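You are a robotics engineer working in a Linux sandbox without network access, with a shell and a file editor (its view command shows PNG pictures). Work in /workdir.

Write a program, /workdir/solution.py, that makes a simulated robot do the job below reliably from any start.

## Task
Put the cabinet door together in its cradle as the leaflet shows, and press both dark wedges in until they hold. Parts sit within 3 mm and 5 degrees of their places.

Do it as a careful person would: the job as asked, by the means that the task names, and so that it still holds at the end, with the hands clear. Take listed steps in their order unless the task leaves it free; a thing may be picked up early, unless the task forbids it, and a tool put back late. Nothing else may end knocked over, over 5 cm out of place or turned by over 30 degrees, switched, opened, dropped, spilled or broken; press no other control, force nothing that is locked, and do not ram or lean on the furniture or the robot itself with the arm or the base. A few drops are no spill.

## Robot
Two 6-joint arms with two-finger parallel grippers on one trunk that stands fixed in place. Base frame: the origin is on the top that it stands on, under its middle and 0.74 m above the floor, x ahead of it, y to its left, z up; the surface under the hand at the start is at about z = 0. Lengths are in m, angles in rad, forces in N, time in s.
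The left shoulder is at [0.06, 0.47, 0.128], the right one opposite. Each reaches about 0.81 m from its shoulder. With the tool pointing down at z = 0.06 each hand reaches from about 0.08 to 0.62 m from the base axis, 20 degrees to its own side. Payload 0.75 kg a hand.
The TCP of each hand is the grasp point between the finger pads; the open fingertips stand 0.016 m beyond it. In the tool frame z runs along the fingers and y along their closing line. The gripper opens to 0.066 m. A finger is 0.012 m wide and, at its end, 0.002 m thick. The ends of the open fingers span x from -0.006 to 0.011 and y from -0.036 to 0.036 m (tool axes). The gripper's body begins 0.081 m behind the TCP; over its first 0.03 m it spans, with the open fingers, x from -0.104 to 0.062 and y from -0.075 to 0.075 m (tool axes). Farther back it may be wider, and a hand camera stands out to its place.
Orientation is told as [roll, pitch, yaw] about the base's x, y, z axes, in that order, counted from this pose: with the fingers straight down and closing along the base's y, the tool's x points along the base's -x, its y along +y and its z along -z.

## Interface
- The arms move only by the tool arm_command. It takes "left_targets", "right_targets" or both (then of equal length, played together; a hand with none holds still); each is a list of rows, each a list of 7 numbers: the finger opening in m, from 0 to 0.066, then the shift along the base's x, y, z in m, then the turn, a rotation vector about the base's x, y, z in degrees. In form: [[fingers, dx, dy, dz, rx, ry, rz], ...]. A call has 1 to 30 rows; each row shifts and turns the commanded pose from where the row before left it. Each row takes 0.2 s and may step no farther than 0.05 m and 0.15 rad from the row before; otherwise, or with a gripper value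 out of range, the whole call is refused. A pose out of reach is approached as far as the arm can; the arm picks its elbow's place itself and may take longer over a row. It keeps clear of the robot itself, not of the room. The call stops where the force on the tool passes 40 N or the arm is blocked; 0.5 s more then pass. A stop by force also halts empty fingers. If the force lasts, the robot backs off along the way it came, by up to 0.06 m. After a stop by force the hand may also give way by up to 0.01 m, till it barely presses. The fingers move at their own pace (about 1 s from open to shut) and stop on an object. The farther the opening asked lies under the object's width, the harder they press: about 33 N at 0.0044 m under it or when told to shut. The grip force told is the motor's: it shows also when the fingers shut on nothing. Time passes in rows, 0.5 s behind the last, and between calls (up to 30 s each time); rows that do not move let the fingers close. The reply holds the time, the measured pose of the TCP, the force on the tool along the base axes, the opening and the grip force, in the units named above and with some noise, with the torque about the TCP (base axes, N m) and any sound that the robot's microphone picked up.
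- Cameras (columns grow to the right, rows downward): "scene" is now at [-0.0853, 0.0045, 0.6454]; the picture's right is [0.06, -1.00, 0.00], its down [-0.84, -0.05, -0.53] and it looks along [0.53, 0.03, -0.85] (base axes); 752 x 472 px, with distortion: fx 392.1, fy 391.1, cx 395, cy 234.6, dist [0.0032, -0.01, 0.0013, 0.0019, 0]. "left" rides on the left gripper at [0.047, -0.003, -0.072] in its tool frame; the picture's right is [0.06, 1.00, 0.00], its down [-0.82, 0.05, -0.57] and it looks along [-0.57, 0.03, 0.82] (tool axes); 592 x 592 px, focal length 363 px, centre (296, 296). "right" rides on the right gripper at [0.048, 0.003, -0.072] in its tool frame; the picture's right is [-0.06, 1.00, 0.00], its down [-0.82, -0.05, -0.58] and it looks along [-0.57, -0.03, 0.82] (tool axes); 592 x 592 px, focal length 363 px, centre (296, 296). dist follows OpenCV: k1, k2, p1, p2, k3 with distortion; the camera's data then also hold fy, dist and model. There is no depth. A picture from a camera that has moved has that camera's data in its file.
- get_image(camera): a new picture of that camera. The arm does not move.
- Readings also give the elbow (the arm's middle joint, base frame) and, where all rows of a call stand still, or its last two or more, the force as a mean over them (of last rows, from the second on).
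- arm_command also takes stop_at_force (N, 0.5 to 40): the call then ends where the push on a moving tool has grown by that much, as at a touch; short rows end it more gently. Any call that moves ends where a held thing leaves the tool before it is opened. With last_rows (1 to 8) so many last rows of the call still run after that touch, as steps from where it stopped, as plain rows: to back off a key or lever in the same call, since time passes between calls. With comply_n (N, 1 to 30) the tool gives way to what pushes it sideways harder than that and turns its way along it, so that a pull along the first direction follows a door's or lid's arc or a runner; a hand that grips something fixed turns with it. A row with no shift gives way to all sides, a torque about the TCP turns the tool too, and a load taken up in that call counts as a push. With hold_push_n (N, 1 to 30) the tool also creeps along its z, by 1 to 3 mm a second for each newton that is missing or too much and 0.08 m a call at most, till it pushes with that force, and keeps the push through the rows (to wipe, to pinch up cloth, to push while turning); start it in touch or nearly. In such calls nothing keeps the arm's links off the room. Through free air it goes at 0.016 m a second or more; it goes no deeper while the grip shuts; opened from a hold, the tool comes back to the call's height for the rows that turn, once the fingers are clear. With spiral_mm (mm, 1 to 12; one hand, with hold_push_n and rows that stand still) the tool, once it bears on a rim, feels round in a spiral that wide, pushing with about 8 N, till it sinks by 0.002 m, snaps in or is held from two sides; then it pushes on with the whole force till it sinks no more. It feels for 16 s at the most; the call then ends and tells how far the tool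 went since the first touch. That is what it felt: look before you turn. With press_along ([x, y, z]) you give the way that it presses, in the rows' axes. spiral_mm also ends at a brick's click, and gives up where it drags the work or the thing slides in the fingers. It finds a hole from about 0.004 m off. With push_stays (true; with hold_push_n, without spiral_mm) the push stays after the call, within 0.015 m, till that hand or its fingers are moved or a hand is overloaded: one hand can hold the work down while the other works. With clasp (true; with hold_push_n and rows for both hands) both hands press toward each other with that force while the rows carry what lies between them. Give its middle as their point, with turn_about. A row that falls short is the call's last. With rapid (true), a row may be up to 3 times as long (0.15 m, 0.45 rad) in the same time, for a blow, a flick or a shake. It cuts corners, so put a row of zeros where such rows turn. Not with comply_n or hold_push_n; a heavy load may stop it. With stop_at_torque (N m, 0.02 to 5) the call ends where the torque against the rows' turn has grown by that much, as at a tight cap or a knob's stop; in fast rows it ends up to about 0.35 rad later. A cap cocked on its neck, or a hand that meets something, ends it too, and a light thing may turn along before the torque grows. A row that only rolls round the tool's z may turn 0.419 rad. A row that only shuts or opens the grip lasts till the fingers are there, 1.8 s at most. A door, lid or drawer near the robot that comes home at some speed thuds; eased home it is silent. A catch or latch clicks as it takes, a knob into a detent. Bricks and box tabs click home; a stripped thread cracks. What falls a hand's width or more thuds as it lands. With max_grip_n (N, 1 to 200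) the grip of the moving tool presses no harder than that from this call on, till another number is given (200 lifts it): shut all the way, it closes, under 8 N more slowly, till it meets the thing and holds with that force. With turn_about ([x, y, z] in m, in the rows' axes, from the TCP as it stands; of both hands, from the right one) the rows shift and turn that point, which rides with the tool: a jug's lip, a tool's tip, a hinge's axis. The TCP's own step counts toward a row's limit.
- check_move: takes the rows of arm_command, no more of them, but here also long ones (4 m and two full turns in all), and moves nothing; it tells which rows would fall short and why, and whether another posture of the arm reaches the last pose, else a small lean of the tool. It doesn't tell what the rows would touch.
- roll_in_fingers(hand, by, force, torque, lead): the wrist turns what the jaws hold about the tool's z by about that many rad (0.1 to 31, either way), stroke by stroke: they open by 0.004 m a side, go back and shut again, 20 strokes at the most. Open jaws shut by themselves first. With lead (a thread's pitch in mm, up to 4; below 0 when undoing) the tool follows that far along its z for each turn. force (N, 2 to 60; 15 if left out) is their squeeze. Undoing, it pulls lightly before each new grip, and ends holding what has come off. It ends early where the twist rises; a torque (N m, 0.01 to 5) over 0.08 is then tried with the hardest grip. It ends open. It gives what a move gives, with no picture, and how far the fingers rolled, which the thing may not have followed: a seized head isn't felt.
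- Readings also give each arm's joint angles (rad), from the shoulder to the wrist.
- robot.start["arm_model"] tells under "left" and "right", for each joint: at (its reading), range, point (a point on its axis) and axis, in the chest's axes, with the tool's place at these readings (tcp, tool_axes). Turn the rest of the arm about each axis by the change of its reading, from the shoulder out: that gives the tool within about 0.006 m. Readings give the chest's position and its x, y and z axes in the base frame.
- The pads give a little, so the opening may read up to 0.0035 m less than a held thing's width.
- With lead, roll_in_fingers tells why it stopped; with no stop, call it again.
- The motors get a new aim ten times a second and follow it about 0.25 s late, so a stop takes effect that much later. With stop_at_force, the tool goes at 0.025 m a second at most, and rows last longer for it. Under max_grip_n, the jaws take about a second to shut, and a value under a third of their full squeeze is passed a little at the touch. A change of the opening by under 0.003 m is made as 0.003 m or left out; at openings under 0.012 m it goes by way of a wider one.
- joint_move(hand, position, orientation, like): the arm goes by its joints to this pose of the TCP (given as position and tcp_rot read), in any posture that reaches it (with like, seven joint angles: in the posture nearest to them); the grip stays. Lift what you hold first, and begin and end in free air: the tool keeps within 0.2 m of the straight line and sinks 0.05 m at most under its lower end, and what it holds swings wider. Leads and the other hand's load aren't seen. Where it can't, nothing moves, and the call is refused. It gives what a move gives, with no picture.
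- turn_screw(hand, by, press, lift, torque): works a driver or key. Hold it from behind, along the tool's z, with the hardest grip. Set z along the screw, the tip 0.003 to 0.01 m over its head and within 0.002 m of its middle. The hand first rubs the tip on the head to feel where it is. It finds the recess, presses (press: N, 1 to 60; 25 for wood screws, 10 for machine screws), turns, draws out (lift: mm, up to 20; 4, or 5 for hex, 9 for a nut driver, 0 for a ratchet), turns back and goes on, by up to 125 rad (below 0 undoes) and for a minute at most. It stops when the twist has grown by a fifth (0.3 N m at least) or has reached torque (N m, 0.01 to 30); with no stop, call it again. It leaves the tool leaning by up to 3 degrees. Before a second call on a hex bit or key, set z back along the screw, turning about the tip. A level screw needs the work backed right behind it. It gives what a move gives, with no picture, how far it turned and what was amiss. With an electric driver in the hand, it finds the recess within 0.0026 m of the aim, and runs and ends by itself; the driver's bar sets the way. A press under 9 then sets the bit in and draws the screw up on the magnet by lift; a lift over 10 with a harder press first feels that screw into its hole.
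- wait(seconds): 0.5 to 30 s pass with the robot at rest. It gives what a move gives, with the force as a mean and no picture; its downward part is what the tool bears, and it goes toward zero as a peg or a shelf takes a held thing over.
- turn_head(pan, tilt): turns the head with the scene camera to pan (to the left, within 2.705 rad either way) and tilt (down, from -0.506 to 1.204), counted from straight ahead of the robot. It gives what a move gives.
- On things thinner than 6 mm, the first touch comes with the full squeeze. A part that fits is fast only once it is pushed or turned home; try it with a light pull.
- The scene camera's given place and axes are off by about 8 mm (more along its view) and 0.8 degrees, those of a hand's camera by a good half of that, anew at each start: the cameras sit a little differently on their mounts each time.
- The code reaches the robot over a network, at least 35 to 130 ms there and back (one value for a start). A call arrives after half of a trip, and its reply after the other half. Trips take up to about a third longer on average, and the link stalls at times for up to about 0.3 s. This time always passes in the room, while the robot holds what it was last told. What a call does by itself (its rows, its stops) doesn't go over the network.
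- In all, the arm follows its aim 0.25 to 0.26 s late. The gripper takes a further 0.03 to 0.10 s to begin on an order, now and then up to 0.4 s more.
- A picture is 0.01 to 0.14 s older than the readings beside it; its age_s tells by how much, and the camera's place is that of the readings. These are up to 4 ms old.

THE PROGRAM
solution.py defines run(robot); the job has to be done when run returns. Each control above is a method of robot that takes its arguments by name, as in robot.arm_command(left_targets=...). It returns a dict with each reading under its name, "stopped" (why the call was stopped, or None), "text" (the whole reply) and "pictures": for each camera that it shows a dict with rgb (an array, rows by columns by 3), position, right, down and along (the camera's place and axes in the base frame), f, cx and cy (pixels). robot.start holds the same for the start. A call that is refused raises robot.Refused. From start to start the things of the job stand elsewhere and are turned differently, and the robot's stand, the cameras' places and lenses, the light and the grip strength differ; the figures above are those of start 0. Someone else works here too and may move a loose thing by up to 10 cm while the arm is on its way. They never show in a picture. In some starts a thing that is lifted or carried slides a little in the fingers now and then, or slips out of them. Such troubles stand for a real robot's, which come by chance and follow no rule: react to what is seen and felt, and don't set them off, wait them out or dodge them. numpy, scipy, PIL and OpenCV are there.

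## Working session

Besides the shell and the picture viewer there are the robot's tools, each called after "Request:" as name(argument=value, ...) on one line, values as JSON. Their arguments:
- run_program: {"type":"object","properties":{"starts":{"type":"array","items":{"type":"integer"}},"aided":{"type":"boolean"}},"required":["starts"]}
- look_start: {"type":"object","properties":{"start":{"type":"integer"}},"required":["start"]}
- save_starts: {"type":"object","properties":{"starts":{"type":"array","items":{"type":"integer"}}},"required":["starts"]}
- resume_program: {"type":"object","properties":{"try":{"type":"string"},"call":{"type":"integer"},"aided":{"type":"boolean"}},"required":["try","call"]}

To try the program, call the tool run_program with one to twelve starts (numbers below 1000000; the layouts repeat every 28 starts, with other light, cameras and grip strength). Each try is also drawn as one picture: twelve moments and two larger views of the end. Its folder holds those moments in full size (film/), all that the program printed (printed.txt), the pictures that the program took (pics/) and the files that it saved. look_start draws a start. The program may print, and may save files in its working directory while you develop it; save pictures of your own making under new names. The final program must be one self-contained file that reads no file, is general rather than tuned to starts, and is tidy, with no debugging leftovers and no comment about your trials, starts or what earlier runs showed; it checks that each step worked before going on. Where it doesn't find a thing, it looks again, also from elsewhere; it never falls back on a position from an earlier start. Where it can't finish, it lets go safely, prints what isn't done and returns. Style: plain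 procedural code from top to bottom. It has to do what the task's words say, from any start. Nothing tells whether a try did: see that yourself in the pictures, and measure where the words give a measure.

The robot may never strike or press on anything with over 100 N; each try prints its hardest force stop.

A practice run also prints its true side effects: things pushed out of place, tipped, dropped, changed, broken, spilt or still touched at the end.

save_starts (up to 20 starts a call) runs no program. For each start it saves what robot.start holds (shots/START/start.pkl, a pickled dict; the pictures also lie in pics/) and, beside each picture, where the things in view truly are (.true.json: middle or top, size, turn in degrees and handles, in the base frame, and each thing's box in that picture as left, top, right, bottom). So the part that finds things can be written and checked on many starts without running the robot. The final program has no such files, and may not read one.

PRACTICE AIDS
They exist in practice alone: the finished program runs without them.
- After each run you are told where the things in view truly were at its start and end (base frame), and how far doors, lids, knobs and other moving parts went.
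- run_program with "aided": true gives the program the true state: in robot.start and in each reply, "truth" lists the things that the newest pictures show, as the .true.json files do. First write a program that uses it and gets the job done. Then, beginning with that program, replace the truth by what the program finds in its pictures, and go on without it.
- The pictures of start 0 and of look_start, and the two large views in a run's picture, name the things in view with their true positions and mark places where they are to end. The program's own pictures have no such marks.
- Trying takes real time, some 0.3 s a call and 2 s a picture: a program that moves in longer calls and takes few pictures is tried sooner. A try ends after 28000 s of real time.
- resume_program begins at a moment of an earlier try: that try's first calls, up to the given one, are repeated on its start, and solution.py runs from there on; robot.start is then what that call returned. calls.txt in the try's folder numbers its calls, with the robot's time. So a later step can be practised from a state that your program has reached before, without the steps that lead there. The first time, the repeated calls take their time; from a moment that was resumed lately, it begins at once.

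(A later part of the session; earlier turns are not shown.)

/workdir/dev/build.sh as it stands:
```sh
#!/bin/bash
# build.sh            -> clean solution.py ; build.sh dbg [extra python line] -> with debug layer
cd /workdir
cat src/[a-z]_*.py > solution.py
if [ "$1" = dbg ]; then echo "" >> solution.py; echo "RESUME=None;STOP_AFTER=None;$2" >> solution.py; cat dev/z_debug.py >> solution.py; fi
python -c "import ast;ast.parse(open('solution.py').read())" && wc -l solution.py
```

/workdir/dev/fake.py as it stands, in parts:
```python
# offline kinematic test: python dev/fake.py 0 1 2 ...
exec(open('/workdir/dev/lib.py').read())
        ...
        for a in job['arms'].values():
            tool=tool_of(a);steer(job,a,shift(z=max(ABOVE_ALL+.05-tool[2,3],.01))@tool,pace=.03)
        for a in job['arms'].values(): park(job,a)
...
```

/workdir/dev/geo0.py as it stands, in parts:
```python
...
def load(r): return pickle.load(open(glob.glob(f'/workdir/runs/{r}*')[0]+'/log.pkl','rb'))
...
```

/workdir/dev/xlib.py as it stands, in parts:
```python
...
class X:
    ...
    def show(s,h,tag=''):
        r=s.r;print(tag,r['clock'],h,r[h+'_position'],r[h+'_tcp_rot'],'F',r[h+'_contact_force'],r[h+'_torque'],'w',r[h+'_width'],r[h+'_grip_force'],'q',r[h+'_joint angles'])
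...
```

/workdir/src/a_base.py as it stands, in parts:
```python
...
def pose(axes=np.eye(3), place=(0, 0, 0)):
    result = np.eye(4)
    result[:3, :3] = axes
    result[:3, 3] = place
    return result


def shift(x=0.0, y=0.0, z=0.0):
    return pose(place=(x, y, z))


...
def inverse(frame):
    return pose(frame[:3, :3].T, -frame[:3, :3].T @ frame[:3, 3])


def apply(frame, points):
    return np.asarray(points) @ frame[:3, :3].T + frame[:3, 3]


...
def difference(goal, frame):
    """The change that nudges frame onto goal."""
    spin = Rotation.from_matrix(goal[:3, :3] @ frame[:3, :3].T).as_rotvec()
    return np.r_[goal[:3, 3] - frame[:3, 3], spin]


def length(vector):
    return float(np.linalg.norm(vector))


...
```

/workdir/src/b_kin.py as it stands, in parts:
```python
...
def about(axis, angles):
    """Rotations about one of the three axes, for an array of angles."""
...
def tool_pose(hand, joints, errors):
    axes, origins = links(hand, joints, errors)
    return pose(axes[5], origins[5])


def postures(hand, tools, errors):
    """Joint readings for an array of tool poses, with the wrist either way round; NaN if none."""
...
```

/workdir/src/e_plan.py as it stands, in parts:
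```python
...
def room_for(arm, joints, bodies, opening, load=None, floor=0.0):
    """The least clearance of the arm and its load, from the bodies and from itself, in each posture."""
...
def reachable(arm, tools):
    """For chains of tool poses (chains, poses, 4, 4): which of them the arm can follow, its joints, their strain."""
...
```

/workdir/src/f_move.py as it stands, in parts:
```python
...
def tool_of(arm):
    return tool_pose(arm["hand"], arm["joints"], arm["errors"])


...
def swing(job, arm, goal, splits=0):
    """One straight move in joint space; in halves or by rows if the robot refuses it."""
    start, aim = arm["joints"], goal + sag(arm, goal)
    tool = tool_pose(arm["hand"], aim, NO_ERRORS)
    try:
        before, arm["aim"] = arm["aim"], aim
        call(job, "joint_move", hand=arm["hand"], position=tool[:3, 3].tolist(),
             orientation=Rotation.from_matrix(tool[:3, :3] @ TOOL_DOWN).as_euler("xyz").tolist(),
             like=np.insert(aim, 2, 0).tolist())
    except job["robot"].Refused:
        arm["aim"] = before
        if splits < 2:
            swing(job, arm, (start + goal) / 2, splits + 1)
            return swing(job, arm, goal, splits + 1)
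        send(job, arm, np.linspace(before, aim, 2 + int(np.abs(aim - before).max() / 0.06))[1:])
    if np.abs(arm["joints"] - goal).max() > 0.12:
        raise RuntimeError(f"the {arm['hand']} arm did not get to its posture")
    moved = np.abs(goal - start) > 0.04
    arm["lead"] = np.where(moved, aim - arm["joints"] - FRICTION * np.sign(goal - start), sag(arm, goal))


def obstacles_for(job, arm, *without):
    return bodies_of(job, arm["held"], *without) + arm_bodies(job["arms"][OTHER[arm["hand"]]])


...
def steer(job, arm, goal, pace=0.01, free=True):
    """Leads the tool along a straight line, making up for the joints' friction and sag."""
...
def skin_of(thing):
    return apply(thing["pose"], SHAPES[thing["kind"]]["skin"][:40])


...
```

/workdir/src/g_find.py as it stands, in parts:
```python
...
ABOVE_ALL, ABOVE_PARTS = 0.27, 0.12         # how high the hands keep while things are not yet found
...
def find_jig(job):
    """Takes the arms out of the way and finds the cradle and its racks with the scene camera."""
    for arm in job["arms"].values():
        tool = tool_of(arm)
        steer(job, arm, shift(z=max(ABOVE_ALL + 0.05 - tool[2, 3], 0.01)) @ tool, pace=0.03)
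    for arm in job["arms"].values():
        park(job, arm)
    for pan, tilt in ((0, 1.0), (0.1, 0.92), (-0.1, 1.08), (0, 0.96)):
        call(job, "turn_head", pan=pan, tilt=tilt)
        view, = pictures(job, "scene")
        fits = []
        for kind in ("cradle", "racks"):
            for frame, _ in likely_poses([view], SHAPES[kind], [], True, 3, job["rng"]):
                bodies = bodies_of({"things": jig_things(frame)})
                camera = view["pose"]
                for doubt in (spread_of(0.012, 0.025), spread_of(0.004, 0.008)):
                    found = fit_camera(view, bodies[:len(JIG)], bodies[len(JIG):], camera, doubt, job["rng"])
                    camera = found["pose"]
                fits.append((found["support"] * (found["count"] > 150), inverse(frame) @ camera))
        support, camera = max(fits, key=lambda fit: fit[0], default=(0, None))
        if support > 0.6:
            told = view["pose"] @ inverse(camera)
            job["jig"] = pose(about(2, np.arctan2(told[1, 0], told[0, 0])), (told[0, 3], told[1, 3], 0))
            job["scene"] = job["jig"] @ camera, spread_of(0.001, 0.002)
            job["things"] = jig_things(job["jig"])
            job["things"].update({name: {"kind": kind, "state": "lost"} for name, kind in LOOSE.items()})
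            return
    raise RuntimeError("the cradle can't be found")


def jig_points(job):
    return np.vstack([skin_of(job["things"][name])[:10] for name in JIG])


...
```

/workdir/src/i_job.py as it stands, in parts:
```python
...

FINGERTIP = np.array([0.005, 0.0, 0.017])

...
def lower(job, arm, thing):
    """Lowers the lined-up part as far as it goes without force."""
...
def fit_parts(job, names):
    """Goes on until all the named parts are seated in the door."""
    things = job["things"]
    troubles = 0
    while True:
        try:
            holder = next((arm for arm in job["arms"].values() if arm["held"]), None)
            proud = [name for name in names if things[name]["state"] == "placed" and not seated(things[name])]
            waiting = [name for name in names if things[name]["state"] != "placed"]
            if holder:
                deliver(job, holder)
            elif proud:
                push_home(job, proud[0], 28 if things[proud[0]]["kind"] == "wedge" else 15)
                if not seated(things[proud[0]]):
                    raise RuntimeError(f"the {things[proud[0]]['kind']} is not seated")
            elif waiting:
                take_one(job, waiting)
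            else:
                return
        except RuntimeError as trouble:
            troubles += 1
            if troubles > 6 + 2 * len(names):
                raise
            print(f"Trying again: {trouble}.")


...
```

```bash
cd /workdir; python - <<'E'
exec(open('/workdir/dev/lib.py').read())
for st in range(28):
    r=pickle.load(open(f'shots/{st}/start.pkl','rb'))
    o=[]
    for h in HANDS:
        q=np.delete(r[h+'_joint angles'],2);T=tool_pose(h,q,NO_ERRORS)
        p=postures(h,np.array([T,shift(z=max(.32-T[2,3],.01))@T]),NO_ERRORS)[0]
        if not np.isfinite(p).all(): print(st,h,q,T[:3,3],p[:,0])
print([j['range'] for j in r['arm_model']['left']['joints']] if 'joints' in r['arm_model']['left'] else r['arm_model']['left'])
E
```

```text
0 left [1.059 0.367 0.908 0.    1.89  1.054] [0.278 0.081 0.274] [1.059   nan]
1 left [0.925 0.401 0.988 0.002 1.773 0.92 ] [0.339 0.1   0.235] [0.925   nan]
2 left [0.942 0.497 0.836 0.002 1.833 0.935] [0.343 0.08  0.234] [0.942   nan]
3 left [1.093 0.55  0.73  0.    1.885 1.082] [0.286 0.034 0.239] [1.093   nan]
4 left [0.944 0.503 0.827 0.    1.834 0.937] [0.344 0.078 0.234] [0.944   nan]
5 left [1.093 0.555 0.721 0.002 1.89  1.086] [0.286 0.034 0.239] [1.093   nan]
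6 left [0.976 0.819 0.253 0.    2.096 0.969] [0.35  0.041 0.233] [nan nan]
8 left [1.084 0.531 0.679 0.    1.957 1.077] [0.284 0.046 0.263] [1.084   nan]
10 left [0.967 0.696 0.468 0.002 2.002 0.958] [0.349 0.051 0.239] [0.967   nan]
11 left [0.937 0.473 0.857 0.    1.834 0.93 ] [0.342 0.086 0.24 ] [0.937   nan]
13 left [0.913 0.339 1.07  0.002 1.756 0.908] [0.333 0.115 0.24 ] [0.913   nan]
15 left [0.946 0.524 0.792 0.002 1.848 0.939] [0.345 0.074 0.234] [0.946   nan]
16 left [0.918 0.37  1.023 0.    1.77  0.911] [0.337 0.108 0.239] [0.918   nan]
17 left [1.1   0.616 0.632 0.002 1.918 1.091] [0.287 0.023 0.234] [1.1 nan]
21 left [0.97  0.714 0.454 0.002 1.998 0.963] [0.35  0.047 0.233] [0.97  nan]
23 left [0.941 0.522 0.714 0.    1.927 0.932] [0.343 0.082 0.257] [0.941   nan]
25 left [0.956 0.606 0.634 0.    1.929 0.951] [0.348 0.063 0.238] [0.956   nan]
26 left [0.941 0.489 0.848 0.    1.827 0.934] [0.343 0.081 0.235] [0.941   nan]
27 left [0.955 0.571 0.709 0.002 1.883 0.944] [0.346 0.065 0.234] [0.955   nan]
{'at': [0.95417, 0.57142, 0.0, 0.70948, 0.0014, 1.88391, 0.94492], 'range': [[-3.05433, 3.05433], [-1.81514, 1.22173], [0.0, 0.0], [0.03491, 3.10669], [-3.05433, 3.05433], [-1.8326, 2.19911], [-3.05433, 3.05433]], 'point': [[0.06, 0.47, -0.048], [0.06, 0.47, 0.0], [0.06, 0.47, 0.0], [0.1828, 0.2968, 0.2202], [0.2936, 0.1404, 0.2773], [0.349, 0.0622, 0.3059], [0.3475, 0.0641, 0.2012]], 'axis': [[0.0, 0.0, -1.0], [0.8158, 0.5783, 0.0], [0.0, 0.0, 0.0], [0.8158, 0.5783, 0.0], [-0.5542, 0.7818, -0.2858], [0.8161, 0.578, -0.0014], [0.0146, -0.0182, 0.9997]], 'slides': [False, False, False, False, False, False, False], 'tcp': [0.3462, 0.0659, 0.1062], 'tool_axes': [[-0.9999, 0.0088, 0.014], [0.0091, 0.9998, 0.0181], [-0.0138, 0.0182, -0.9997]]}
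```

```bash
cd /workdir; cat > dev/sub.py <<'E'
def sub(f,a,b,n=1):
    f=f if f.startswith('/') else '/workdir/'+f
    s=open(f).read(); assert a in s,(f,a); open(f,'w').write(s.replace(a,b) if n==0 else s.replace(a,b,n))
E
python - <<'E'
exec(open('/workdir/dev/sub.py').read())
sub('src/g_find.py','''        tool = tool_of(arm)
        steer(job, arm, shift(z=max(ABOVE_ALL + 0.05 - tool[2, 3], 0.01)) @ tool, pace=0.03)
''','''        swing(job, arm, arm["joints"] - [0, 0.3, 0, 0, 0, 0])
''')
sub('dev/fake.py','''tool=tool_of(a);steer(job,a,shift(z=max(ABOVE_ALL+.05-tool[2,3],.01))@tool,pace=.03)''','''swing(job,a,a['joints']-[0,.3,0,0,0,0])''')
E
OMP_NUM_THREADS=1 timeout 550 python dev/fake.py 1 -v
```

```text
   grasp rail 1 left cly ap[0.9 0.  0.5] pin[-4  0  0] toolz [-0.28  0.41 -0.87] open 0.066
   put toolz [ 0.87  0.   -0.5 ] [ 1.33  0.05  2.25 -1.3   1.06  2.17]
   watch from [ 0.06 -0.19  0.1 ]
   grasp rail 2 left cly ap[0.9 0.  0.5] pin[-4  0  0] toolz [-0.46  0.2  -0.87] open 0.066
   put toolz [ 0.87 -0.   -0.5 ] [ 1.41  0.45  1.63 -1.17  1.19  1.96]
   watch from [ 0.05 -0.18  0.16]
   grasp rail 3 left cly ap[1.  0.  0.3] pin[-4  0 32] toolz [-0.08 -0.24 -0.97] open 0.066
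   grasp rail 3 right cly ap[-0.5  0.   0.9] pin[0 0 0] toolz [0.4  0.68 0.62] open 0.061
   put toolz [ 0.5  -0.   -0.87] [ 1.16  0.16  1.81 -0.57  1.02  1.42]
   watch from [-0.05  0.19  0.08]
   grasp panel 1 right clx ap[ 0.   0.3 -1. ] pin[  0 -24  32] toolz [ 0.    0.26 -0.97] open 0.040
   put toolz [ 0.    0.26 -0.97] [0.93 0.25 1.49 0.17 1.19 2.46]
   watch from [-0.03  0.26  0.1 ]
   grasp panel 2 right clx ap[ 0. -0. -1.] pin[0 0 0] toolz [ 0. -0. -1.] open 0.040
   grasp panel 2 left clx ap[-0.  -0.3  1. ] pin[  0   0 -32] toolz [ 0.08 -0.83  0.55] open 0.032
   put toolz [ 0.   -0.26 -0.97] [0.88 0.16 1.62 0.18 1.16 2.4 ]
   watch from [-0.03 -0.25  0.16]
   grasp upper stile right clx ap[-0.  -0.5 -0.9] pin[ 0  0 14] toolz [-0.12  0.49 -0.87] open 0.044
   put toolz [ 0.    0.5  -0.87] [ 1.    0.41  1.11  0.3   1.18 -0.62]
   watch from [0.06 0.26 0.05]
   grasp wedge 1 right clx ap[ 0.  0. -1.] pin[ 0  0 19] toolz [ 0.  0. -1.] open 0.031
   put toolz [ 0.    0.06 -1.  ] [ 0.9   0.17  1.28  0.04  1.64 -0.67]
   watch from [0.07 0.23 0.05]
   grasp wedge 2 right clx ap[ 0. -0. -1.] pin[ 0  0 14] toolz [ 0. -0. -1.] open 0.031
   grasp wedge 2 left cly ap[-1.   0.  -0.3] pin[ 7  0 10] toolz [ 0.01 -0.78 -0.62] open 0.026
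   put toolz [ 0.97 -0.02 -0.26] [ 1.4  -0.16  2.26 -1.43  1.28 -1.02]
   watch from [-0.06 -0.21  0.09]
1 [0.315 0.03 ] 14 pen-0.00 L(0.5) [end 0.15 0.1] L(0.5) [mid 0.00 0.1] L(1.3) R> [end -0.15 0.0] R(0.6) [pan -0.07 0.3] R(1.4) L> [pan 0.07 0.0] R(0.1) [upp 0.00 0.0] R(0.4) [wed -0.17 0.0] R(3.7) L> [wed 0.17 0.5] | cpu 20 calls 435 pics 176 t 538
```

```bash
cd /workdir; export OMP_NUM_THREADS=1 OPENBLAS_NUM_THREADS=1; (timeout 560 python dev/fake.py $(seq 0 13) > /tmp/f1.txt 2>&1 &  timeout 560 python dev/fake.py $(seq 14 27) > /tmp/f2.txt 2>&1; wait); cat /tmp/f1.txt /tmp/f2.txt | cut -c1-330
```

```text
0 [0.315 0.03 ] 14 pen-0.00 L(0.1) [end 0.15 0.1] L(0.6) [mid 0.00 0.1] L(1.3) R> [end -0.15 0.0] R(0.6) [pan -0.07 0.3] R(1.4) L> [pan 0.07 0.0] L(0.0) [upp 0.00 0.0] R(0.4) [wed -0.17 0.0] R(3.7) L> [wed 0.17 0.5] | cpu 16 calls 428 pics 176 t 523
1 [0.315 0.03 ] 14 pen-0.00 L(0.5) [end 0.15 0.1] L(0.5) [mid 0.00 0.1] L(1.3) R> [end -0.15 0.0] R(0.6) [pan -0.07 0.3] R(1.4) L> [pan 0.07 0.0] R(0.1) [upp 0.00 0.0] R(0.4) [wed -0.17 0.0] R(3.7) L> [wed 0.17 0.5] | cpu 13 calls 435 pics 176 t 538
/workdir/src/i_job.py:56: UserWarning: Gimbal lock detected. Setting third angle to zero since it is not possible to uniquely determine all angles.
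  travel(job, arm, plan["joints"][-1])
Trying again: no free way for the left arm.
2 [0.315 0.03 ] 14 pen-0.00 L(0.5) [end 0.15 0.1] L(0.4) [mid 0.00 0.1] L(1.3) R> [end -0.15 0.0] R(0.6) [pan -0.07 0.3] R(1.4) L> [pan 0.07 0.0] L(0.0) [upp 0.00 0.0] R(0.4) [wed -0.17 0.0] R(3.7) L> [wed 0.17 0.5] | cpu 15 calls 440 pics 178 t 547
Trying again: no free way for the right arm.
Trying again: no free way for the right arm.
Trying again: no free way for the right arm.
3 [ 0.265 -0.02 ] 14 pen-0.24 L(0.9) R> [mid 0.00 0.0] R(0.6) L> [end 0.15 0.0] L(1.7) R> [end -0.15 0.0] R(0.2) [pan -0.07 0.0] R(1.4) L> [pan 0.07 0.0] L(0.0) [upp 0.00 0.0] R(0.4) [wed -0.17 0.0] R(1.0) [wed 0.17 0.0] | cpu 36 calls 457 pics 184 t 566
4 [ 0.315 -0.02 ] 14 pen-0.00 R(0.3) [end -0.15 0.0] L(0.5) [end 0.15 0.1] L(0.5) [mid 0.00 0.1] R(0.2) [pan -0.07 0.0] R(1.8) L> [pan 0.07 0.3] R(0.0) [upp 0.00 0.0] R(0.4) [wed -0.17 0.0] R(0.5) [wed 0.17 0.0] | cpu 16 calls 377 pics 160 t 456
Trying again: the rail lies where the fingers can't take it.
Trying again: the rail lies where the fingers can't take it.
Trying again: the rail lies where the fingers can't take it.
Trying again: the rail lies where the fingers can't take it.
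Trying again: the rail lies where the fingers can't take it.
Trying again: the rail lies where the fingers can't take it.
Trying again: the rail lies where the fingers can't take it.
Trying again: the rail lies where the fingers can't take it.
Trying again: the rail lies where the fingers can't take it.
Trying again: the rail lies where the fingers can't take it.
Trying again: the rail lies where the fingers can't take it.
Trying again: the rail lies where the fingers can't take it.
5 [0.315 0.03 ] 14 pen-0.00 L(0.6) R> [end 0.15 0.1] FAIL the rail lies where the fingers can't take it | cpu 57 calls 68 pics 28 t 88
6 [ 0.265 -0.02 ] 14 pen-0.00 L(0.5) R> [end -0.15 0.0] L(0.4) [mid 0.00 0.1] L(0.5) R> [end 0.15 0.0] R(0.2) [pan -0.07 0.0] R(1.4) L> [pan 0.07 0.0] R(0.0) [upp 0.00 0.0] R(0.4) [wed -0.17 0.0] R(0.9) [wed 0.17 0.0] | cpu 27 calls 439 pics 176 t 545
Trying again: no free way for the right arm.
7 [ 0.215 -0.02 ] 14 pen-0.00 L(0.6) R> [end 0.15 0.0] L(0.9) [mid 0.00 0.1] L(1.8) R> [end -0.15 0.0] R(0.3) [pan -0.07 0.0] R(1.6) L> [pan 0.07 0.1] L(1.0) [upp 0.00 0.0] R(0.4) [wed -0.17 0.0] R(0.8) [wed 0.17 0.3] | cpu 23 calls 427 pics 176 t 521
Trying again: no free way for the right arm.
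Trying again: no free way for the right arm.
Trying again: no free way for the right arm.
Trying again: no free way for the right arm.
Trying again: no free way for the right arm.
Trying again: no free way for the right arm.
Trying again: no free way for the right arm.
Trying again: no free way for the right arm.
Trying again: no free way for the right arm.
Trying again: no free way for the right arm.
8 [0.215 0.03 ] 14 pen-0.00 L(0.5) [end 0.15 0.1] L(0.9) [mid 0.00 0.1] L(1.7) R> [end -0.15 0.0] R(0.4) [pan -0.07 0.2] R(1.4) L> [pan 0.07 0.0] [pan 0.07 0.0] [pan 0.07 0.0] [pan 0.07 0.0] [pan 0.07 0.0] [pan 0.07 0.0] [pan 0.07 0.0] [pan 0.07 0.0] [pan 0.07 0.0] [pan 0.07 0.0] FAIL no free way for the right arm | cpu 63 calls
9 [0.315 0.03 ] 14 pen-3.23 L(0.1) [mid 0.00 0.1] L(0.6) [end 0.15 0.1] L(1.3) R> [end -0.15 0.0] R(0.6) [pan -0.07 0.3] R(1.4) L> [pan 0.07 0.0] L(0.0) [upp 0.00 0.0] R(0.4) [wed -0.17 0.0] R(3.7) L> [wed 0.17 0.5] | cpu 17 calls 444 pics 176 t 555
Trying again: no free way for the left arm.
Trying again: the upper stile lies where the fingers can't take it.
Trying again: the upper stile lies where the fingers can't take it.
Trying again: the upper stile lies where the fingers can't take it.
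Trying again: the upper stile lies where the fingers can't take it.
Trying again: the upper stile lies where the fingers can't take it.
Trying again: the upper stile lies where the fingers can't take it.
Trying again: the upper stile lies where the fingers can't take it.
Trying again: the upper stile lies where the fingers can't take it.
10 [0.215 0.03 ] 14 pen-0.13 L(0.1) [end -0.15 0.1] L(0.5) R> [mid 0.00 0.0] L(0.5) [end 0.15 0.1] R(0.4) [pan -0.07 0.2] R(1.4) L> [pan 0.07 0.0] FAIL the upper stile lies where the fingers can't take it | cpu 23 calls 279 pics 110 t 343
Trying again: no free way for the right arm.
Trying again: no free way for the right arm.
Trying again: no free way for the right arm.
Trying again: no free way for the right arm.
Trying again: no free way for the right arm.
11 [0.315 0.03 ] 14 pen-0.00 L(0.5) [end 0.15 0.1] L(0.5) [mid 0.00 0.1] L(1.4) [end -0.15 0.8] R(0.6) [pan -0.07 0.3] R(1.4) L> [pan 0.07 0.0] [pan 0.07 0.0] [pan 0.07 0.0] [pan 0.07 0.0] [pan 0.07 0.0] L(0.0) [upp 0.00 0.0] R(0.4) [wed -0.17 0.0] R(3.7) L> [wed 0.17 0.5] | cpu 46 calls 413 pics 168 t 511
Trying again: the upper stile lies where the fingers can't take it.
Trying again: the upper stile lies where the fingers can't take it.
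Trying again: the upper stile lies where the fingers can't take it.
Trying again: the upper stile lies where the fingers can't take it.
Trying again: the upper stile lies where the fingers can't take it.
Trying again: the upper stile lies where the fingers can't take it.
Trying again: the upper stile lies where the fingers can't take it.
Trying again: the upper stile lies where the fingers can't take it.
12 [ 0.315 -0.02 ] 13 pen-0.25 L(0.1) [end -0.15 0.1] R(0.5) L> [end 0.15 0.0] L(0.5) [mid 0.00 0.1] R(0.2) [pan -0.07 0.0] R(1.8) L> [pan 0.07 0.3] FAIL the upper stile lies where the fingers can't take it | cpu 20 calls 283 pics 108 t 352
13 [0.315 0.03 ] 14 pen-0.00 L(0.6) [end 0.15 0.1] L(0.5) [mid 0.00 0.1] L(1.3) [end -0.15 0.7] R(0.6) [pan -0.07 0.3] R(1.4) L> [pan 0.07 0.0] L(0.0) [upp 0.00 0.0] R(0.4) [wed -0.17 0.0] R(3.7) L> [wed 0.17 0.5] | cpu 18 calls 408 pics 168 t 502
Trying again: no free way for the right arm.
14 [ 0.315 -0.07 ] 14 pen-0.00 L(0.5) R> [end -0.15 0.0] L(0.5) [mid 0.00 0.1] L(0.5) R> [end 0.15 0.0] R(0.2) [pan -0.08 0.0] R(2.0) L> [pan 0.07 0.6] R(0.0) [upp 0.00 0.0] R(0.4) [wed -0.17 0.0] R(0.5) [wed 0.17 0.1] | cpu 25 calls 436 pics 178 t 537
Trying again: the rail can't be turned to the camera.
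Trying again: the rail can't be turned to the camera.
Trying again: the rail can't be turned to the camera.
Trying again: the rail can't be turned to the camera.
Trying again: the rail can't be turned to the camera.
Trying again: the rail can't be turned to the camera.
Trying again: the rail can't be turned to the camera.
Trying again: the rail can't be turned to the camera.
Trying again: the rail can't be turned to the camera.
Trying again: the rail can't be turned to the camera.
Trying again: the rail can't be turned to the camera.
Trying again: the rail can't be turned to the camera.
15 [0.315 0.03 ] 14 pen-0.00 L(0.2) FAIL the rail can't be turned to the camera | cpu 3 calls 18 pics 4 t 24
16 [0.315 0.03 ] 14 pen-0.00 L(0.5) [end 0.15 0.1] L(0.5) [mid 0.00 0.1] L(1.4) [end -0.15 0.8] R(0.6) [pan -0.07 0.3] R(1.4) L> [pan 0.07 0.0] L(0.0) [upp 0.00 0.0] R(0.4) [wed -0.17 0.0] R(3.7) L> [wed 0.17 0.5] | cpu 9 calls 407 pics 168 t 498
Trying again: the upper stile lies where the fingers can't take it.
Trying again: the upper stile lies where the fingers can't take it.
Trying again: the upper stile lies where the fingers can't take it.
Trying again: the upper stile lies where the fingers can't take it.
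Trying again: the upper stile lies where the fingers can't take it.
Trying again: the upper stile lies where the fingers can't take it.
Trying again: the upper stile lies where the fingers can't take it.
Trying again: the upper stile lies where the fingers can't take it.
17 [ 0.315 -0.07 ] 14 pen-0.00 R(0.4) [end -0.15 0.1] L(0.5) [mid 0.00 0.1] L(0.5) R> [end 0.15 0.0] R(0.2) [pan -0.08 0.0] R(2.0) L> [pan 0.07 0.6] FAIL the upper stile lies where the fingers can't take it | cpu 20 calls 281 pics 108 t 352
Trying again: no free way for the right arm.
Trying again: no free way for the right arm.
Trying again: no free way for the right arm.
Trying again: no free way for the right arm.
Trying again: no free way for the right arm.
Trying again: no free way for the right arm.
Trying again: no free way for the right arm.
Trying again: no free way for the right arm.
Trying again: no free way for the right arm.
Trying again: no free way for the right arm.
18 [0.315 0.03 ] 13 pen-0.00 L(0.1) [end 0.15 0.1] L(0.5) R> [end -0.15 0.0] L(0.5) [mid 0.00 0.1] R(0.6) [pan -0.07 0.3] R(1.4) L> [pan 0.07 0.0] [pan 0.07 0.0] [pan 0.07 0.0] [pan 0.07 0.0] [pan 0.07 0.0] [pan 0.07 0.0] [pan 0.07 0.0] [pan 0.07 0.0] [pan 0.07 0.0] [pan 0.07 0.0] FAIL no free way for the right arm | cpu 58 call
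Trying again: no free way for the left arm.
Trying again: the upper stile lies where the fingers can't take it.
Trying again: the upper stile lies where the fingers can't take it.
Trying again: the upper stile lies where the fingers can't take it.
Trying again: the upper stile lies where the fingers can't take it.
Trying again: the upper stile lies where the fingers can't take it.
Trying again: the upper stile lies where the fingers can't take it.
Trying again: the upper stile lies where the fingers can't take it.
Trying again: the upper stile lies where the fingers can't take it.
19 [ 0.315 -0.02 ] 13 pen-0.01 L(0.3) [mid 0.00 0.1] L(0.5) [end 0.15 0.1] R(0.5) L> R> [end -0.15 0.0] R(0.2) [pan -0.07 0.0] R(1.8) L> [pan 0.07 0.3] FAIL the upper stile lies where the fingers can't take it | cpu 24 calls 303 pics 118 t 379
/workdir/src/i_job.py:56: UserWarning: Gimbal lock detected. Setting third angle to zero since it is not possible to uniquely determine all angles.
  travel(job, arm, plan["joints"][-1])
Trying again: no free way for the right arm.
Trying again: no free way for the left arm.
Trying again: the upper stile lies where the fingers can't take it.
Trying again: the upper stile lies where the fingers can't take it.
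Trying again: the upper stile lies where the fingers can't take it.
Trying again: the upper stile lies where the fingers can't take it.
Trying again: the upper stile lies where the fingers can't take it.
Trying again: the upper stile lies where the fingers can't take it.
Trying again: the upper stile lies where the fingers can't take it.
Trying again: the upper stile lies where the fingers can't take it.
20 [0.265 0.03 ] 14 pen-0.00 L(0.5) [end 0.15 0.1] L(0.5) [mid 0.00 0.1] L(1.7) R> [end -0.15 0.0] R(0.2) [pan -0.07 0.0] R(1.4) L> [pan 0.07 0.0] FAIL the upper stile lies where the fingers can't take it | cpu 30 calls 272 pics 110 t 333
21 [0.315 0.03 ] 14 pen-0.00 L(0.7) R> [end -0.15 0.0] L(0.5) [mid 0.00 0.1] L(0.9) [end 0.15 0.0] R(0.6) [pan -0.07 0.3] R(1.4) L> [pan 0.07 0.0] L(0.0) [upp 0.00 0.0] R(0.4) [wed -0.17 0.0] R(3.7) L> [wed 0.17 0.5] | cpu 25 calls 445 pics 176 t 557
22 [ 0.315 -0.071] 14 pen-0.00 L(0.0) [end 0.15 0.3] L(0.4) R> [end -0.15 0.0] L(0.5) [mid 0.00 0.1] R(0.2) [pan -0.07 0.0] R(2.0) L> [pan 0.07 0.6] R(0.0) [upp 0.00 0.0] R(0.4) [wed -0.17 0.0] R(0.5) [wed 0.17 0.0] | cpu 21 calls 416 pics 168 t 516
Trying again: no free way for the right arm.
Trying again: no free way for the right arm.
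Trying again: no free way for the right arm.
23 [0.215 0.03 ] 14 pen-0.01 L(0.2) R> [end -0.15 0.1] L(0.5) R> [end 0.15 0.0] L(0.9) [mid 0.00 0.1] R(0.4) [pan -0.07 0.2] R(1.4) L> [pan 0.07 0.0] [pan 0.07 0.0] [pan 0.07 0.0] R(0.0) [upp 0.00 0.0] R(0.4) [wed -0.17 0.0] L(2.5) [wed 0.17 0.1] | cpu 34 calls 432 pics 176 t 528
Trying again: no free way for the right arm.
24 [ 0.265 -0.07 ] 13 pen-0.00 L(0.1) R> [end 0.15 0.0] L(0.5) R> [end -0.15 0.0] R(0.5) [mid 0.00 0.1] R(0.2) [pan -0.08 0.0] R(1.4) [pan 0.07 1.1] R(0.0) [upp 0.00 0.0] R(0.4) [wed -0.17 0.0] R(0.6) [wed 0.17 0.1] | cpu 23 calls 400 pics 168 t 485
25 [0.315 0.03 ] 14 pen-0.00 L(0.5) R> [end -0.15 0.0] L(0.5) [mid 0.00 0.1] L(0.4) R> L> [end 0.15 0.0] R(0.6) [pan -0.07 0.3] R(1.4) L> [pan 0.07 0.0] L(0.0) [upp 0.00 0.0] R(0.4) [wed -0.17 0.0] R(3.7) L> [wed 0.17 0.6] | cpu 20 calls 478 pics 192 t 593
Trying again: no free way for the right arm.
26 [0.315 0.03 ] 14 pen-0.01 L(0.3) [end 0.15 0.1] L(0.5) [mid 0.00 0.1] R(1.1) L> [end -0.15 0.3] R(0.6) [pan -0.07 0.3] R(1.4) L> [pan 0.07 0.0] L(0.0) [upp 0.00 0.0] R(0.4) [wed -0.17 0.0] R(3.7) L> [wed 0.17 0.5] | cpu 22 calls 426 pics 176 t 519
Trying again: the rail lies where the fingers can't take it.
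Trying again: the rail lies where the fingers can't take it.
Trying again: the rail lies where the fingers can't take it.
Trying again: the rail lies where the fingers can't take it.
Trying again: the rail lies where the fingers can't take it.
Trying again: the rail lies where the fingers can't take it.
Trying again: the rail lies where the fingers can't take it.
Trying again: the rail lies where the fingers can't take it.
Trying again: the rail lies where the fingers can't take it.
Trying again: the rail lies where the fingers can't take it.
Trying again: the rail lies where the fingers can't take it.
Trying again: the rail lies where the fingers can't take it.
27 [0.315 0.03 ] 14 pen-0.00 L(0.1) [end 0.15 0.1] L(0.5) R> [end -0.15 0.0] FAIL the rail lies where the fingers can't take it | cpu 25 calls 114 pics 48 t 149
```

```bash
cd /workdir; ls runs/010_start1 runs/010_start1/pics | head -30; cat > dev/z_debug.py <<'E'

# ================= debug layer =================
import pickle,time,traceback,sys,warnings
np.set_printoptions(precision=2,suppress=True,linewidth=220)
LOG=open('log.txt','w');DB={'n':0,'clock':0,'depth':0,'views':[],'calls':[],'job':None,'t0':time.time(),'truth':None}
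def log(*a): print('%4d %6.1f'%(DB['n'],DB['clock']),' '*DB['depth'],*a,file=LOG,flush=True)
def mm(d): return '[%s|%s]'%(' '.join('%.1f'%x for x in d[:3]*1000),' '.join('%.1f'%x for x in np.degrees(d[3:])))
class Wrap:
    def __init__(s,r): s.r=r;s.start=r.start;s.Refused=r.Refused
    def __getattr__(s,k):
        def f(**a):
            DB['n']+=1
            try: rep=getattr(s.r,k)(**a)
            except s.Refused as e: log('REFUSED',k,str(e)[:200]);raise
            DB['clock']=rep.get('clock',DB['clock'])
            if rep.get('truth'): DB['truth']=rep['truth']
            if k!='get_image':
                DB['calls'].append((DB['n'],k,a,{x:y for x,y in rep.items() if x not in('pictures','text','truth')},{h:(m['aim'].copy(),m['lead'].copy()) for h,m in DB['job']['arms'].items()} if DB['job'] else None))
                if rep['stopped']: log('STOPPED',k,rep['stopped'])
                t=[l for l in rep['text'].split('\n') if any(w in l.lower() for w in ('sound','heard','click','thud','short'))]
                if t: log('TEXT',' '.join(t)[:200])
            return rep
        return f
def traced(name,show=lambda *a,**k:'',after=None,check=False):
    f=globals()[name]
    def g(*a,**k):
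        if check: checkpoint(name)
        log(name,show(*a,**k));DB['depth']+=1
        try:
            r=f(*a,**k)
            if after: log('->',after(r,*a,**k))
            return r
        except RuntimeError as e: log('!!',e);raise
        finally: DB['depth']-=1
    globals()[name]=g
def checkpoint(name):
    job=DB['job'];pickle.dump({k:v for k,v in job.items() if k!='robot'},open('ck_%04d.pkl'%DB['n'],'wb'));dump()
def dump(): pickle.dump({'views':DB['views'],'calls':DB['calls']},open('log.pkl','wb'))
NAME={id(s):k for k,s in SHAPES.items()}
_fit_camera,_snap,_fit_body,_begin,_run=fit_camera,snap,fit_body,begin,run
def fit_camera(view,fixed,others,start,doubt,rng):
    r=_fit_camera(view,fixed,others,start,doubt,rng);DB['cam']='s%.2f n%d %s'%(r['support'],r['count'],mm(difference(r['pose'],start)));return r
def snap(job,camera):
    DB['cam']='';v=_snap(job,camera);v['n']=DB['n'];log('snap',camera,DB['cam'],'' if v.get('fitted') else 'UNFIT')
    DB['views'].append({**{k:x for k,x in v.items() if k not in('image','robot')},'camera':camera,'robot':[(NAME[id(s)],T) for s,T in v['robot']],'things':{k:dict(t) for k,t in job['things'].items()}});return v
def fit_body(views,shape,others,start,doubt,rng):
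    r=_fit_body(views,shape,others,start,doubt,rng);DB.setdefault('fits',[]).append('s%.2f w%.2f n%d'%(r['support'],r['worth'],r['count']));return r
_refit=refit
def refit(job,name,views,doubt):
    DB['fits']=[];t=job['things'][name];b=t['pose'];r=_refit(job,name,views,doubt)
    log('refit',name,r,[v['n'] for v in views],' '.join(DB['fits']),'moved',mm(difference(t['pose'],b)),('seat '+mm(difference(inverse(t['seat'])@t['pose'],pose()))) if 'seat' in t else t['pose'][:3,3]*1000)
    for v in DB['views'][-4:]:
        if v['n'] in [u['n'] for u in views]: v['things'][name]=dict(t)
    return r
def begin(robot):
    if RESUME:
        job=pickle.load(open(RESUME,'rb'));job['robot']=robot;DB['n']=int(RESUME[-8:-4])
        globals().update(find_jig=lambda j:None,survey=lambda j:None)
    else: job=_begin(robot)
    DB['job']=job;return job
def desc(g): return 'cl%s ap%s pin%s'%('xyz'[np.abs(g[:3,1]).argmax()],np.round(g[:3,2],1),np.round(apply(g,PINCH)*1000).astype(int))
traced('find_jig',after=lambda r,job:job['jig'][:2,3]*1000);traced('survey',after=lambda r,job:[a['errors']*1000 for a in job['arms'].values()])
traced('find',lambda v,s,*a:NAME[id(s)],lambda r,*a:r and 'score %.2f s%.2f w%.2f n%d %s'%(r['score'],r['support'],r['worth'],r['count'],r['pose'][:3,3]*1000))
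traced('take_one',lambda job,n:n,check=True);traced('deliver',check=True)
traced('pick',lambda job,n,p:'%s %s %s cost %.1f'%(n,p['arm']['hand'],desc(p['grasp']),p['cost']))
traced('hand_over',lambda job,g,p:'to %s %s'%(p['arm']['hand'],desc(p['grasp'])))
traced('close_on',after=lambda r,job,n,p:'width %.4f'%p['arm']['width'])
traced('put',lambda job,a,p:'%s %s seat %s cost %.1f'%(a['held'],a['hand'],p['seat'][:3,3]*1000,p['cost']))
traced('push_home',lambda job,n,f:n,check=True);traced('lower');traced('check_placed')
traced('groove_contrast',after=lambda r,*a:r)
traced('settle',after=lambda r,*a,**k:'%.1f'%(r*1000))
_steer,_press=steer,press
def steer(job,arm,goal,*a,**k):
    b=difference(goal,tool_of(arm));_steer(job,arm,goal,*a,**k);log('steer',arm['hand'][0],mm(b),'miss',mm(difference(tool_of(arm),goal)),'F',arm['force'].round(0))
def press(job,arm,p,f):
    b=tool_of(arm);_press(job,arm,p,f);log('press',f,'moved',mm(difference(tool_of(arm),b)),'F',arm['force'].round(0))
_fit_parts=fit_parts
class Done(Exception): pass
def fit_parts(job,names):
    _fit_parts(job,names)
    if STOP_AFTER in names: raise Done
def run(robot):
    try: _run(Wrap(robot))
    except Done: pass
    except Exception: traceback.print_exc(file=LOG);print(traceback.format_exc()[-600:])
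    checkpoint('end');log('end');print('calls',DB['n'],'clock %.0f real %.0f cpu %.0f'%(DB['clock'],time.time()-DB['t0'],time.process_time()))
E
python - <<'E'
exec(open('/workdir/dev/sub.py').read())
sub('src/f_move.py','''    tool = tool_pose(arm["hand"], aim, NO_ERRORS)
    try:
''','''    tool = tool_pose(arm["hand"], aim, NO_ERRORS)
    axes = tool[:3, :3] @ TOOL_DOWN
    angles = np.arctan2([axes[2, 1], -axes[2, 0], axes[1, 0]], [axes[2, 2], length(axes[:2, 0]), axes[0, 0]])
    try:
''')
sub('src/f_move.py','''position=tool[:3, 3].tolist(),
             orientation=Rotation.from_matrix(tool[:3, :3] @ TOOL_DOWN).as_euler("xyz").tolist(),
''','''position=tool[:3, 3].tolist(), orientation=angles.tolist(),
''')
sub('src/i_job.py','troubles > 6 + 2 * len(names)','troubles > TROUBLES')
sub('src/i_job.py','FINGERTIP =','TROUBLES = 12\nFINGERTIP =')
E
dev/build.sh dbg "TROUBLES=2;STOP_AFTER='rail 1'"
```

```text
runs/010_start1:
calls.txt
film
film.png
log.pkl
pics
printed.txt
solution.py
steps.pkl

runs/010_start1/pics:
000_left.json
000_left.png
000_right.json
000_right.png
000_scene.json
000_scene.png
013_left.json
013_left.png
014_right.json
014_right.png
018_left.json
018_left.png
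019_right.json
019_right.png
020_scene.json
020_scene.png
024_left.json
024_left.png
025_scene.json
1892 solution.py
```

Request:
run_program(starts=[1,13])

```text
start 1: the program ran to its end; ended at 12 s after 11 calls; force stops 0; side effects: none; picture: runs/011_start1/film.png
truly, at the start (base frame, m): upper stile middle [0.483, -0.077, 0.023], turned 104.0 degrees; end rail middle [0.159, 0.121, 0.01], turned 34.0 degrees; middle rail middle [0.33, 0.458, 0.01], turned 66.0 degrees; end rail middle [0.477, 0.244, 0.01], turned 161.0 degrees; raised panel middle [0.334, -0.3, 0.074], turned -90.0 degrees; raised panel middle [0.398, -0.3, 0.074], turned -90.0 degrees; dark wedge middle [0.25, -0.258, 0.028], turned -90.0 degrees; dark wedge middle [0.25, -0.302, 0.028], turned -90.0 degrees; lower stile middle [0.315, 0.03, 0.035], turned -90.0 degrees; door leaflet middle [0.675, 0.024, 0.133], turned -85.0 degrees
truly, at the end (base frame, m): upper stile middle [0.483, -0.077, 0.023], turned 104.0 degrees; end rail middle [0.159, 0.121, 0.01], turned 34.0 degrees; middle rail middle [0.33, 0.458, 0.01], turned 66.0 degrees; end rail middle [0.477, 0.244, 0.01], turned 161.0 degrees; raised panel middle [0.334, -0.3, 0.074], turned -90.0 degrees; raised panel middle [0.398, -0.3, 0.074], turned -90.0 degrees; dark wedge middle [0.25, -0.258, 0.028], turned -90.0 degrees; dark wedge middle [0.25, -0.302, 0.028], turned -90.0 degrees
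Gave up: the left hand's camera doesn't make out the cradle. Not done: rails, panels, upper stile, wedges.
calls 11 clock 12 real 17 cpu 6

start 13: the program ran to its end; ended at 13 s after 11 calls; force stops 0; side effects: none; picture: runs/011_start13/film.png
truly, at the start (base frame, m): upper stile middle [0.134, 0.068, 0.023], turned -76.0 degrees; end rail middle [0.424, 0.067, 0.01], turned 28.0 degrees; middle rail middle [0.49, 0.321, 0.01], turned 137.0 degrees; end rail middle [0.334, 0.459, 0.01], turned -112.0 degrees; raised panel middle [0.334, -0.3, 0.074], turned -90.0 degrees; raised panel middle [0.398, -0.3, 0.074], turned -90.0 degrees; dark wedge middle [0.25, -0.258, 0.028], turned -90.0 degrees; dark wedge middle [0.25, -0.302, 0.028], turned -90.0 degrees; lower stile middle [0.315, 0.03, 0.035], turned -90.0 degrees; door leaflet middle [0.67, 0.167, 0.133], turned -83.0 degrees
truly, at the end (base frame, m): upper stile middle [0.134, 0.068, 0.023], turned -76.0 degrees; end rail middle [0.424, 0.067, 0.01], turned 28.0 degrees; middle rail middle [0.49, 0.321, 0.01], turned 137.0 degrees; end rail middle [0.334, 0.459, 0.01], turned -112.0 degrees; raised panel middle [0.334, -0.3, 0.074], turned -90.0 degrees; raised panel middle [0.398, -0.3, 0.074], turned -90.0 degrees; dark wedge middle [0.25, -0.258, 0.028], turned -90.0 degrees; dark wedge middle [0.25, -0.302, 0.028], turned -90.0 degrees
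Gave up: the left hand's camera doesn't make out the cradle. Not done: rails, panels, upper stile, wedges.
calls 11 clock 13 real 18 cpu 6
```

```bash
cd /workdir; cat runs/011_start1/log.txt | cut -c1-200; cat > /tmp/t.py <<'E'
exec(open('/workdir/dev/lib.py').read())
job=pickle.load(open(sorted(glob.glob('runs/011_start1/ck_*'))[-1],'rb'))
arm=job['arms']['left'];points=jig_points(job);rng=job['rng'];middle=points.mean(0);count=1500;distance=(.36,.55)
rise, heading = rng.uniform(0.15, 1.45, count), rng.uniform(-np.pi, np.pi, count)
axes = about(2, heading) @ about(1, np.pi / 2 + rise) @ about(2, rng.uniform(-np.pi, np.pi, count))
cameras = np.tile(np.eye(4), (count, 1, 1))
cameras[:, :3, 3] = middle - axes[..., 2] * rng.uniform(*distance, (count, 1))
cameras[:, :3, :3] = axes @ about(0, -rng.uniform(0.0, 0.4, count))
_, joints, cost = reachable(arm, (cameras @ inverse(arm["mount"]))[:, None])
print(len(joints));r=room_for(arm,joints[:,0],obstacles_for(job,arm),.066,None,.27);print(np.sort(r)[::-1][:60]*1000)
print(room_for(arm,PARKED,obstacles_for(job,arm),.066,None,.27))
E
python /tmp/t.py
```

```text
   0    0.0  find_jig 
   9    9.6   snap scene  UNFIT
   9    9.6   -> [304.32  28.6 ]
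   9    9.6  survey 
  11   12.3   snap scene s0.96 n248 [-0.0 -0.0 -0.0|0.0 -0.0 0.0] 
  11   12.3   !! the left hand's camera doesn't make out the cradle
  11   12.3  end
663
[32. 32. 32. 32. 32. 32. 32. 32. 32. 32. 32. 32. 32. 32. 32. 32. 32. 32. 32. 32. 32. 32. 32. 32. 32. 32. 32. 32. 32. 32. 32. 32. 32. 32. 32. 32. 32. 32. 32. 32. 32. 32. 32. 32. 32. 32. 32. 32. 32.
 32. 32. 32. 32. 32. 32. 32. 32. 32. 32. 32.]
[0.032]
```

```bash
cd /workdir; python - <<'E'
exec(open('/workdir/dev/sub.py').read())
sub('src/g_find.py','''    return np.vstack([skin_of(job["things"][name])[:10] for name in JIG])
''','''    """Points on the tops of the cradle and the racks."""
    tops = []
    for name in JIG:
        points = skin_of(job["things"][name])[:10]
        tops.append(np.c_[points[:, :2], np.full(10, SHAPES[name]["high"][2] + 0.001)])
    return np.vstack(tops)
''')
E
dev/build.sh dbg "TROUBLES=2;STOP_AFTER='rail 1'"
```

```text
1897 solution.py
```

Request:
run_program(starts=[1,13])

```text
start 1: the program ran to its end; ended at 240 s after 235 calls; force stops 0; side effects: door rail0 is still touched; picture: runs/012_start1/film.png
truly, at the start (base frame, m): upper stile middle [0.483, -0.077, 0.023], turned 104.0 degrees; end rail middle [0.159, 0.121, 0.01], turned 34.0 degrees; middle rail middle [0.33, 0.458, 0.01], turned 66.0 degrees; end rail middle [0.477, 0.244, 0.01], turned 161.0 degrees; raised panel middle [0.334, -0.3, 0.074], turned -90.0 degrees; raised panel middle [0.398, -0.3, 0.074], turned -90.0 degrees; dark wedge middle [0.25, -0.258, 0.028], turned -90.0 degrees; dark wedge middle [0.25, -0.302, 0.028], turned -90.0 degrees; lower stile middle [0.315, 0.03, 0.035], turned -90.0 degrees; door leaflet middle [0.675, 0.024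, 0.133], turned -85.0 degrees
truly, at the end (base frame, m): upper stile middle [0.483, -0.077, 0.023], turned 104.0 degrees; end rail middle [0.244, -0.47, 0.37], turned 91.0 degrees; middle rail middle [0.315, 0.029, 0.117], turned 90.0 degrees; end rail middle [0.477, 0.244, 0.01], turned 161.0 degrees; raised panel middle [0.334, -0.3, 0.074], turned -90.0 degrees; raised panel middle [0.398, -0.3, 0.074], turned -90.0 degrees; dark wedge middle [0.25, -0.258, 0.028], turned -90.0 degrees; dark wedge middle [0.25, -0.302, 0.028], turned -90.0 degrees
Trying again: the right arm did not get to its posture.
Trying again: the rail can't be made out in the hand.
Gave up: the rail can't be made out in the hand. Not done: rails, panels, upper stile, wedges.
calls 235 clock 240 real 311 cpu 33

start 13: the program ran to its end; ended at 365 s after 370 calls; force stops 0; side effects: none; picture: runs/012_start13/film.png
truly, at the start (base frame, m): upper stile middle [0.134, 0.068, 0.023], turned -76.0 degrees; end rail middle [0.424, 0.067, 0.01], turned 28.0 degrees; middle rail middle [0.49, 0.321, 0.01], turned 137.0 degrees; end rail middle [0.334, 0.459, 0.01], turned -112.0 degrees; raised panel middle [0.334, -0.3, 0.074], turned -90.0 degrees; raised panel middle [0.398, -0.3, 0.074], turned -90.0 degrees; dark wedge middle [0.25, -0.258, 0.028], turned -90.0 degrees; dark wedge middle [0.25, -0.302, 0.028], turned -90.0 degrees; lower stile middle [0.315, 0.03, 0.035], turned -90.0 degrees; door leaflet middle [0.67, 0.167, 0.133], turned -83.0 degrees
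truly, at the end (base frame, m): upper stile middle [0.134, 0.068, 0.023], turned -76.0 degrees; end rail middle [0.315, -0.12, 0.117], turned 90.0 degrees; middle rail middle [0.315, 0.03, 0.117], turned -90.0 degrees; end rail middle [0.315, 0.18, 0.117], turned -90.0 degrees; raised panel middle [0.334, -0.3, 0.074], turned -90.0 degrees; raised panel middle [0.398, -0.3, 0.074], turned -90.0 degrees; dark wedge middle [0.25, -0.258, 0.028], turned -90.0 degrees; dark wedge middle [0.25, -0.302, 0.028], turned -90.0 degrees; lower stile middle [0.315, 0.03, 0.035], turned -90.0 degrees; door leaflet middle [0.67, 0.167, 0.133], turned -83.0 degrees
calls 370 clock 365 real 493 cpu 47
```

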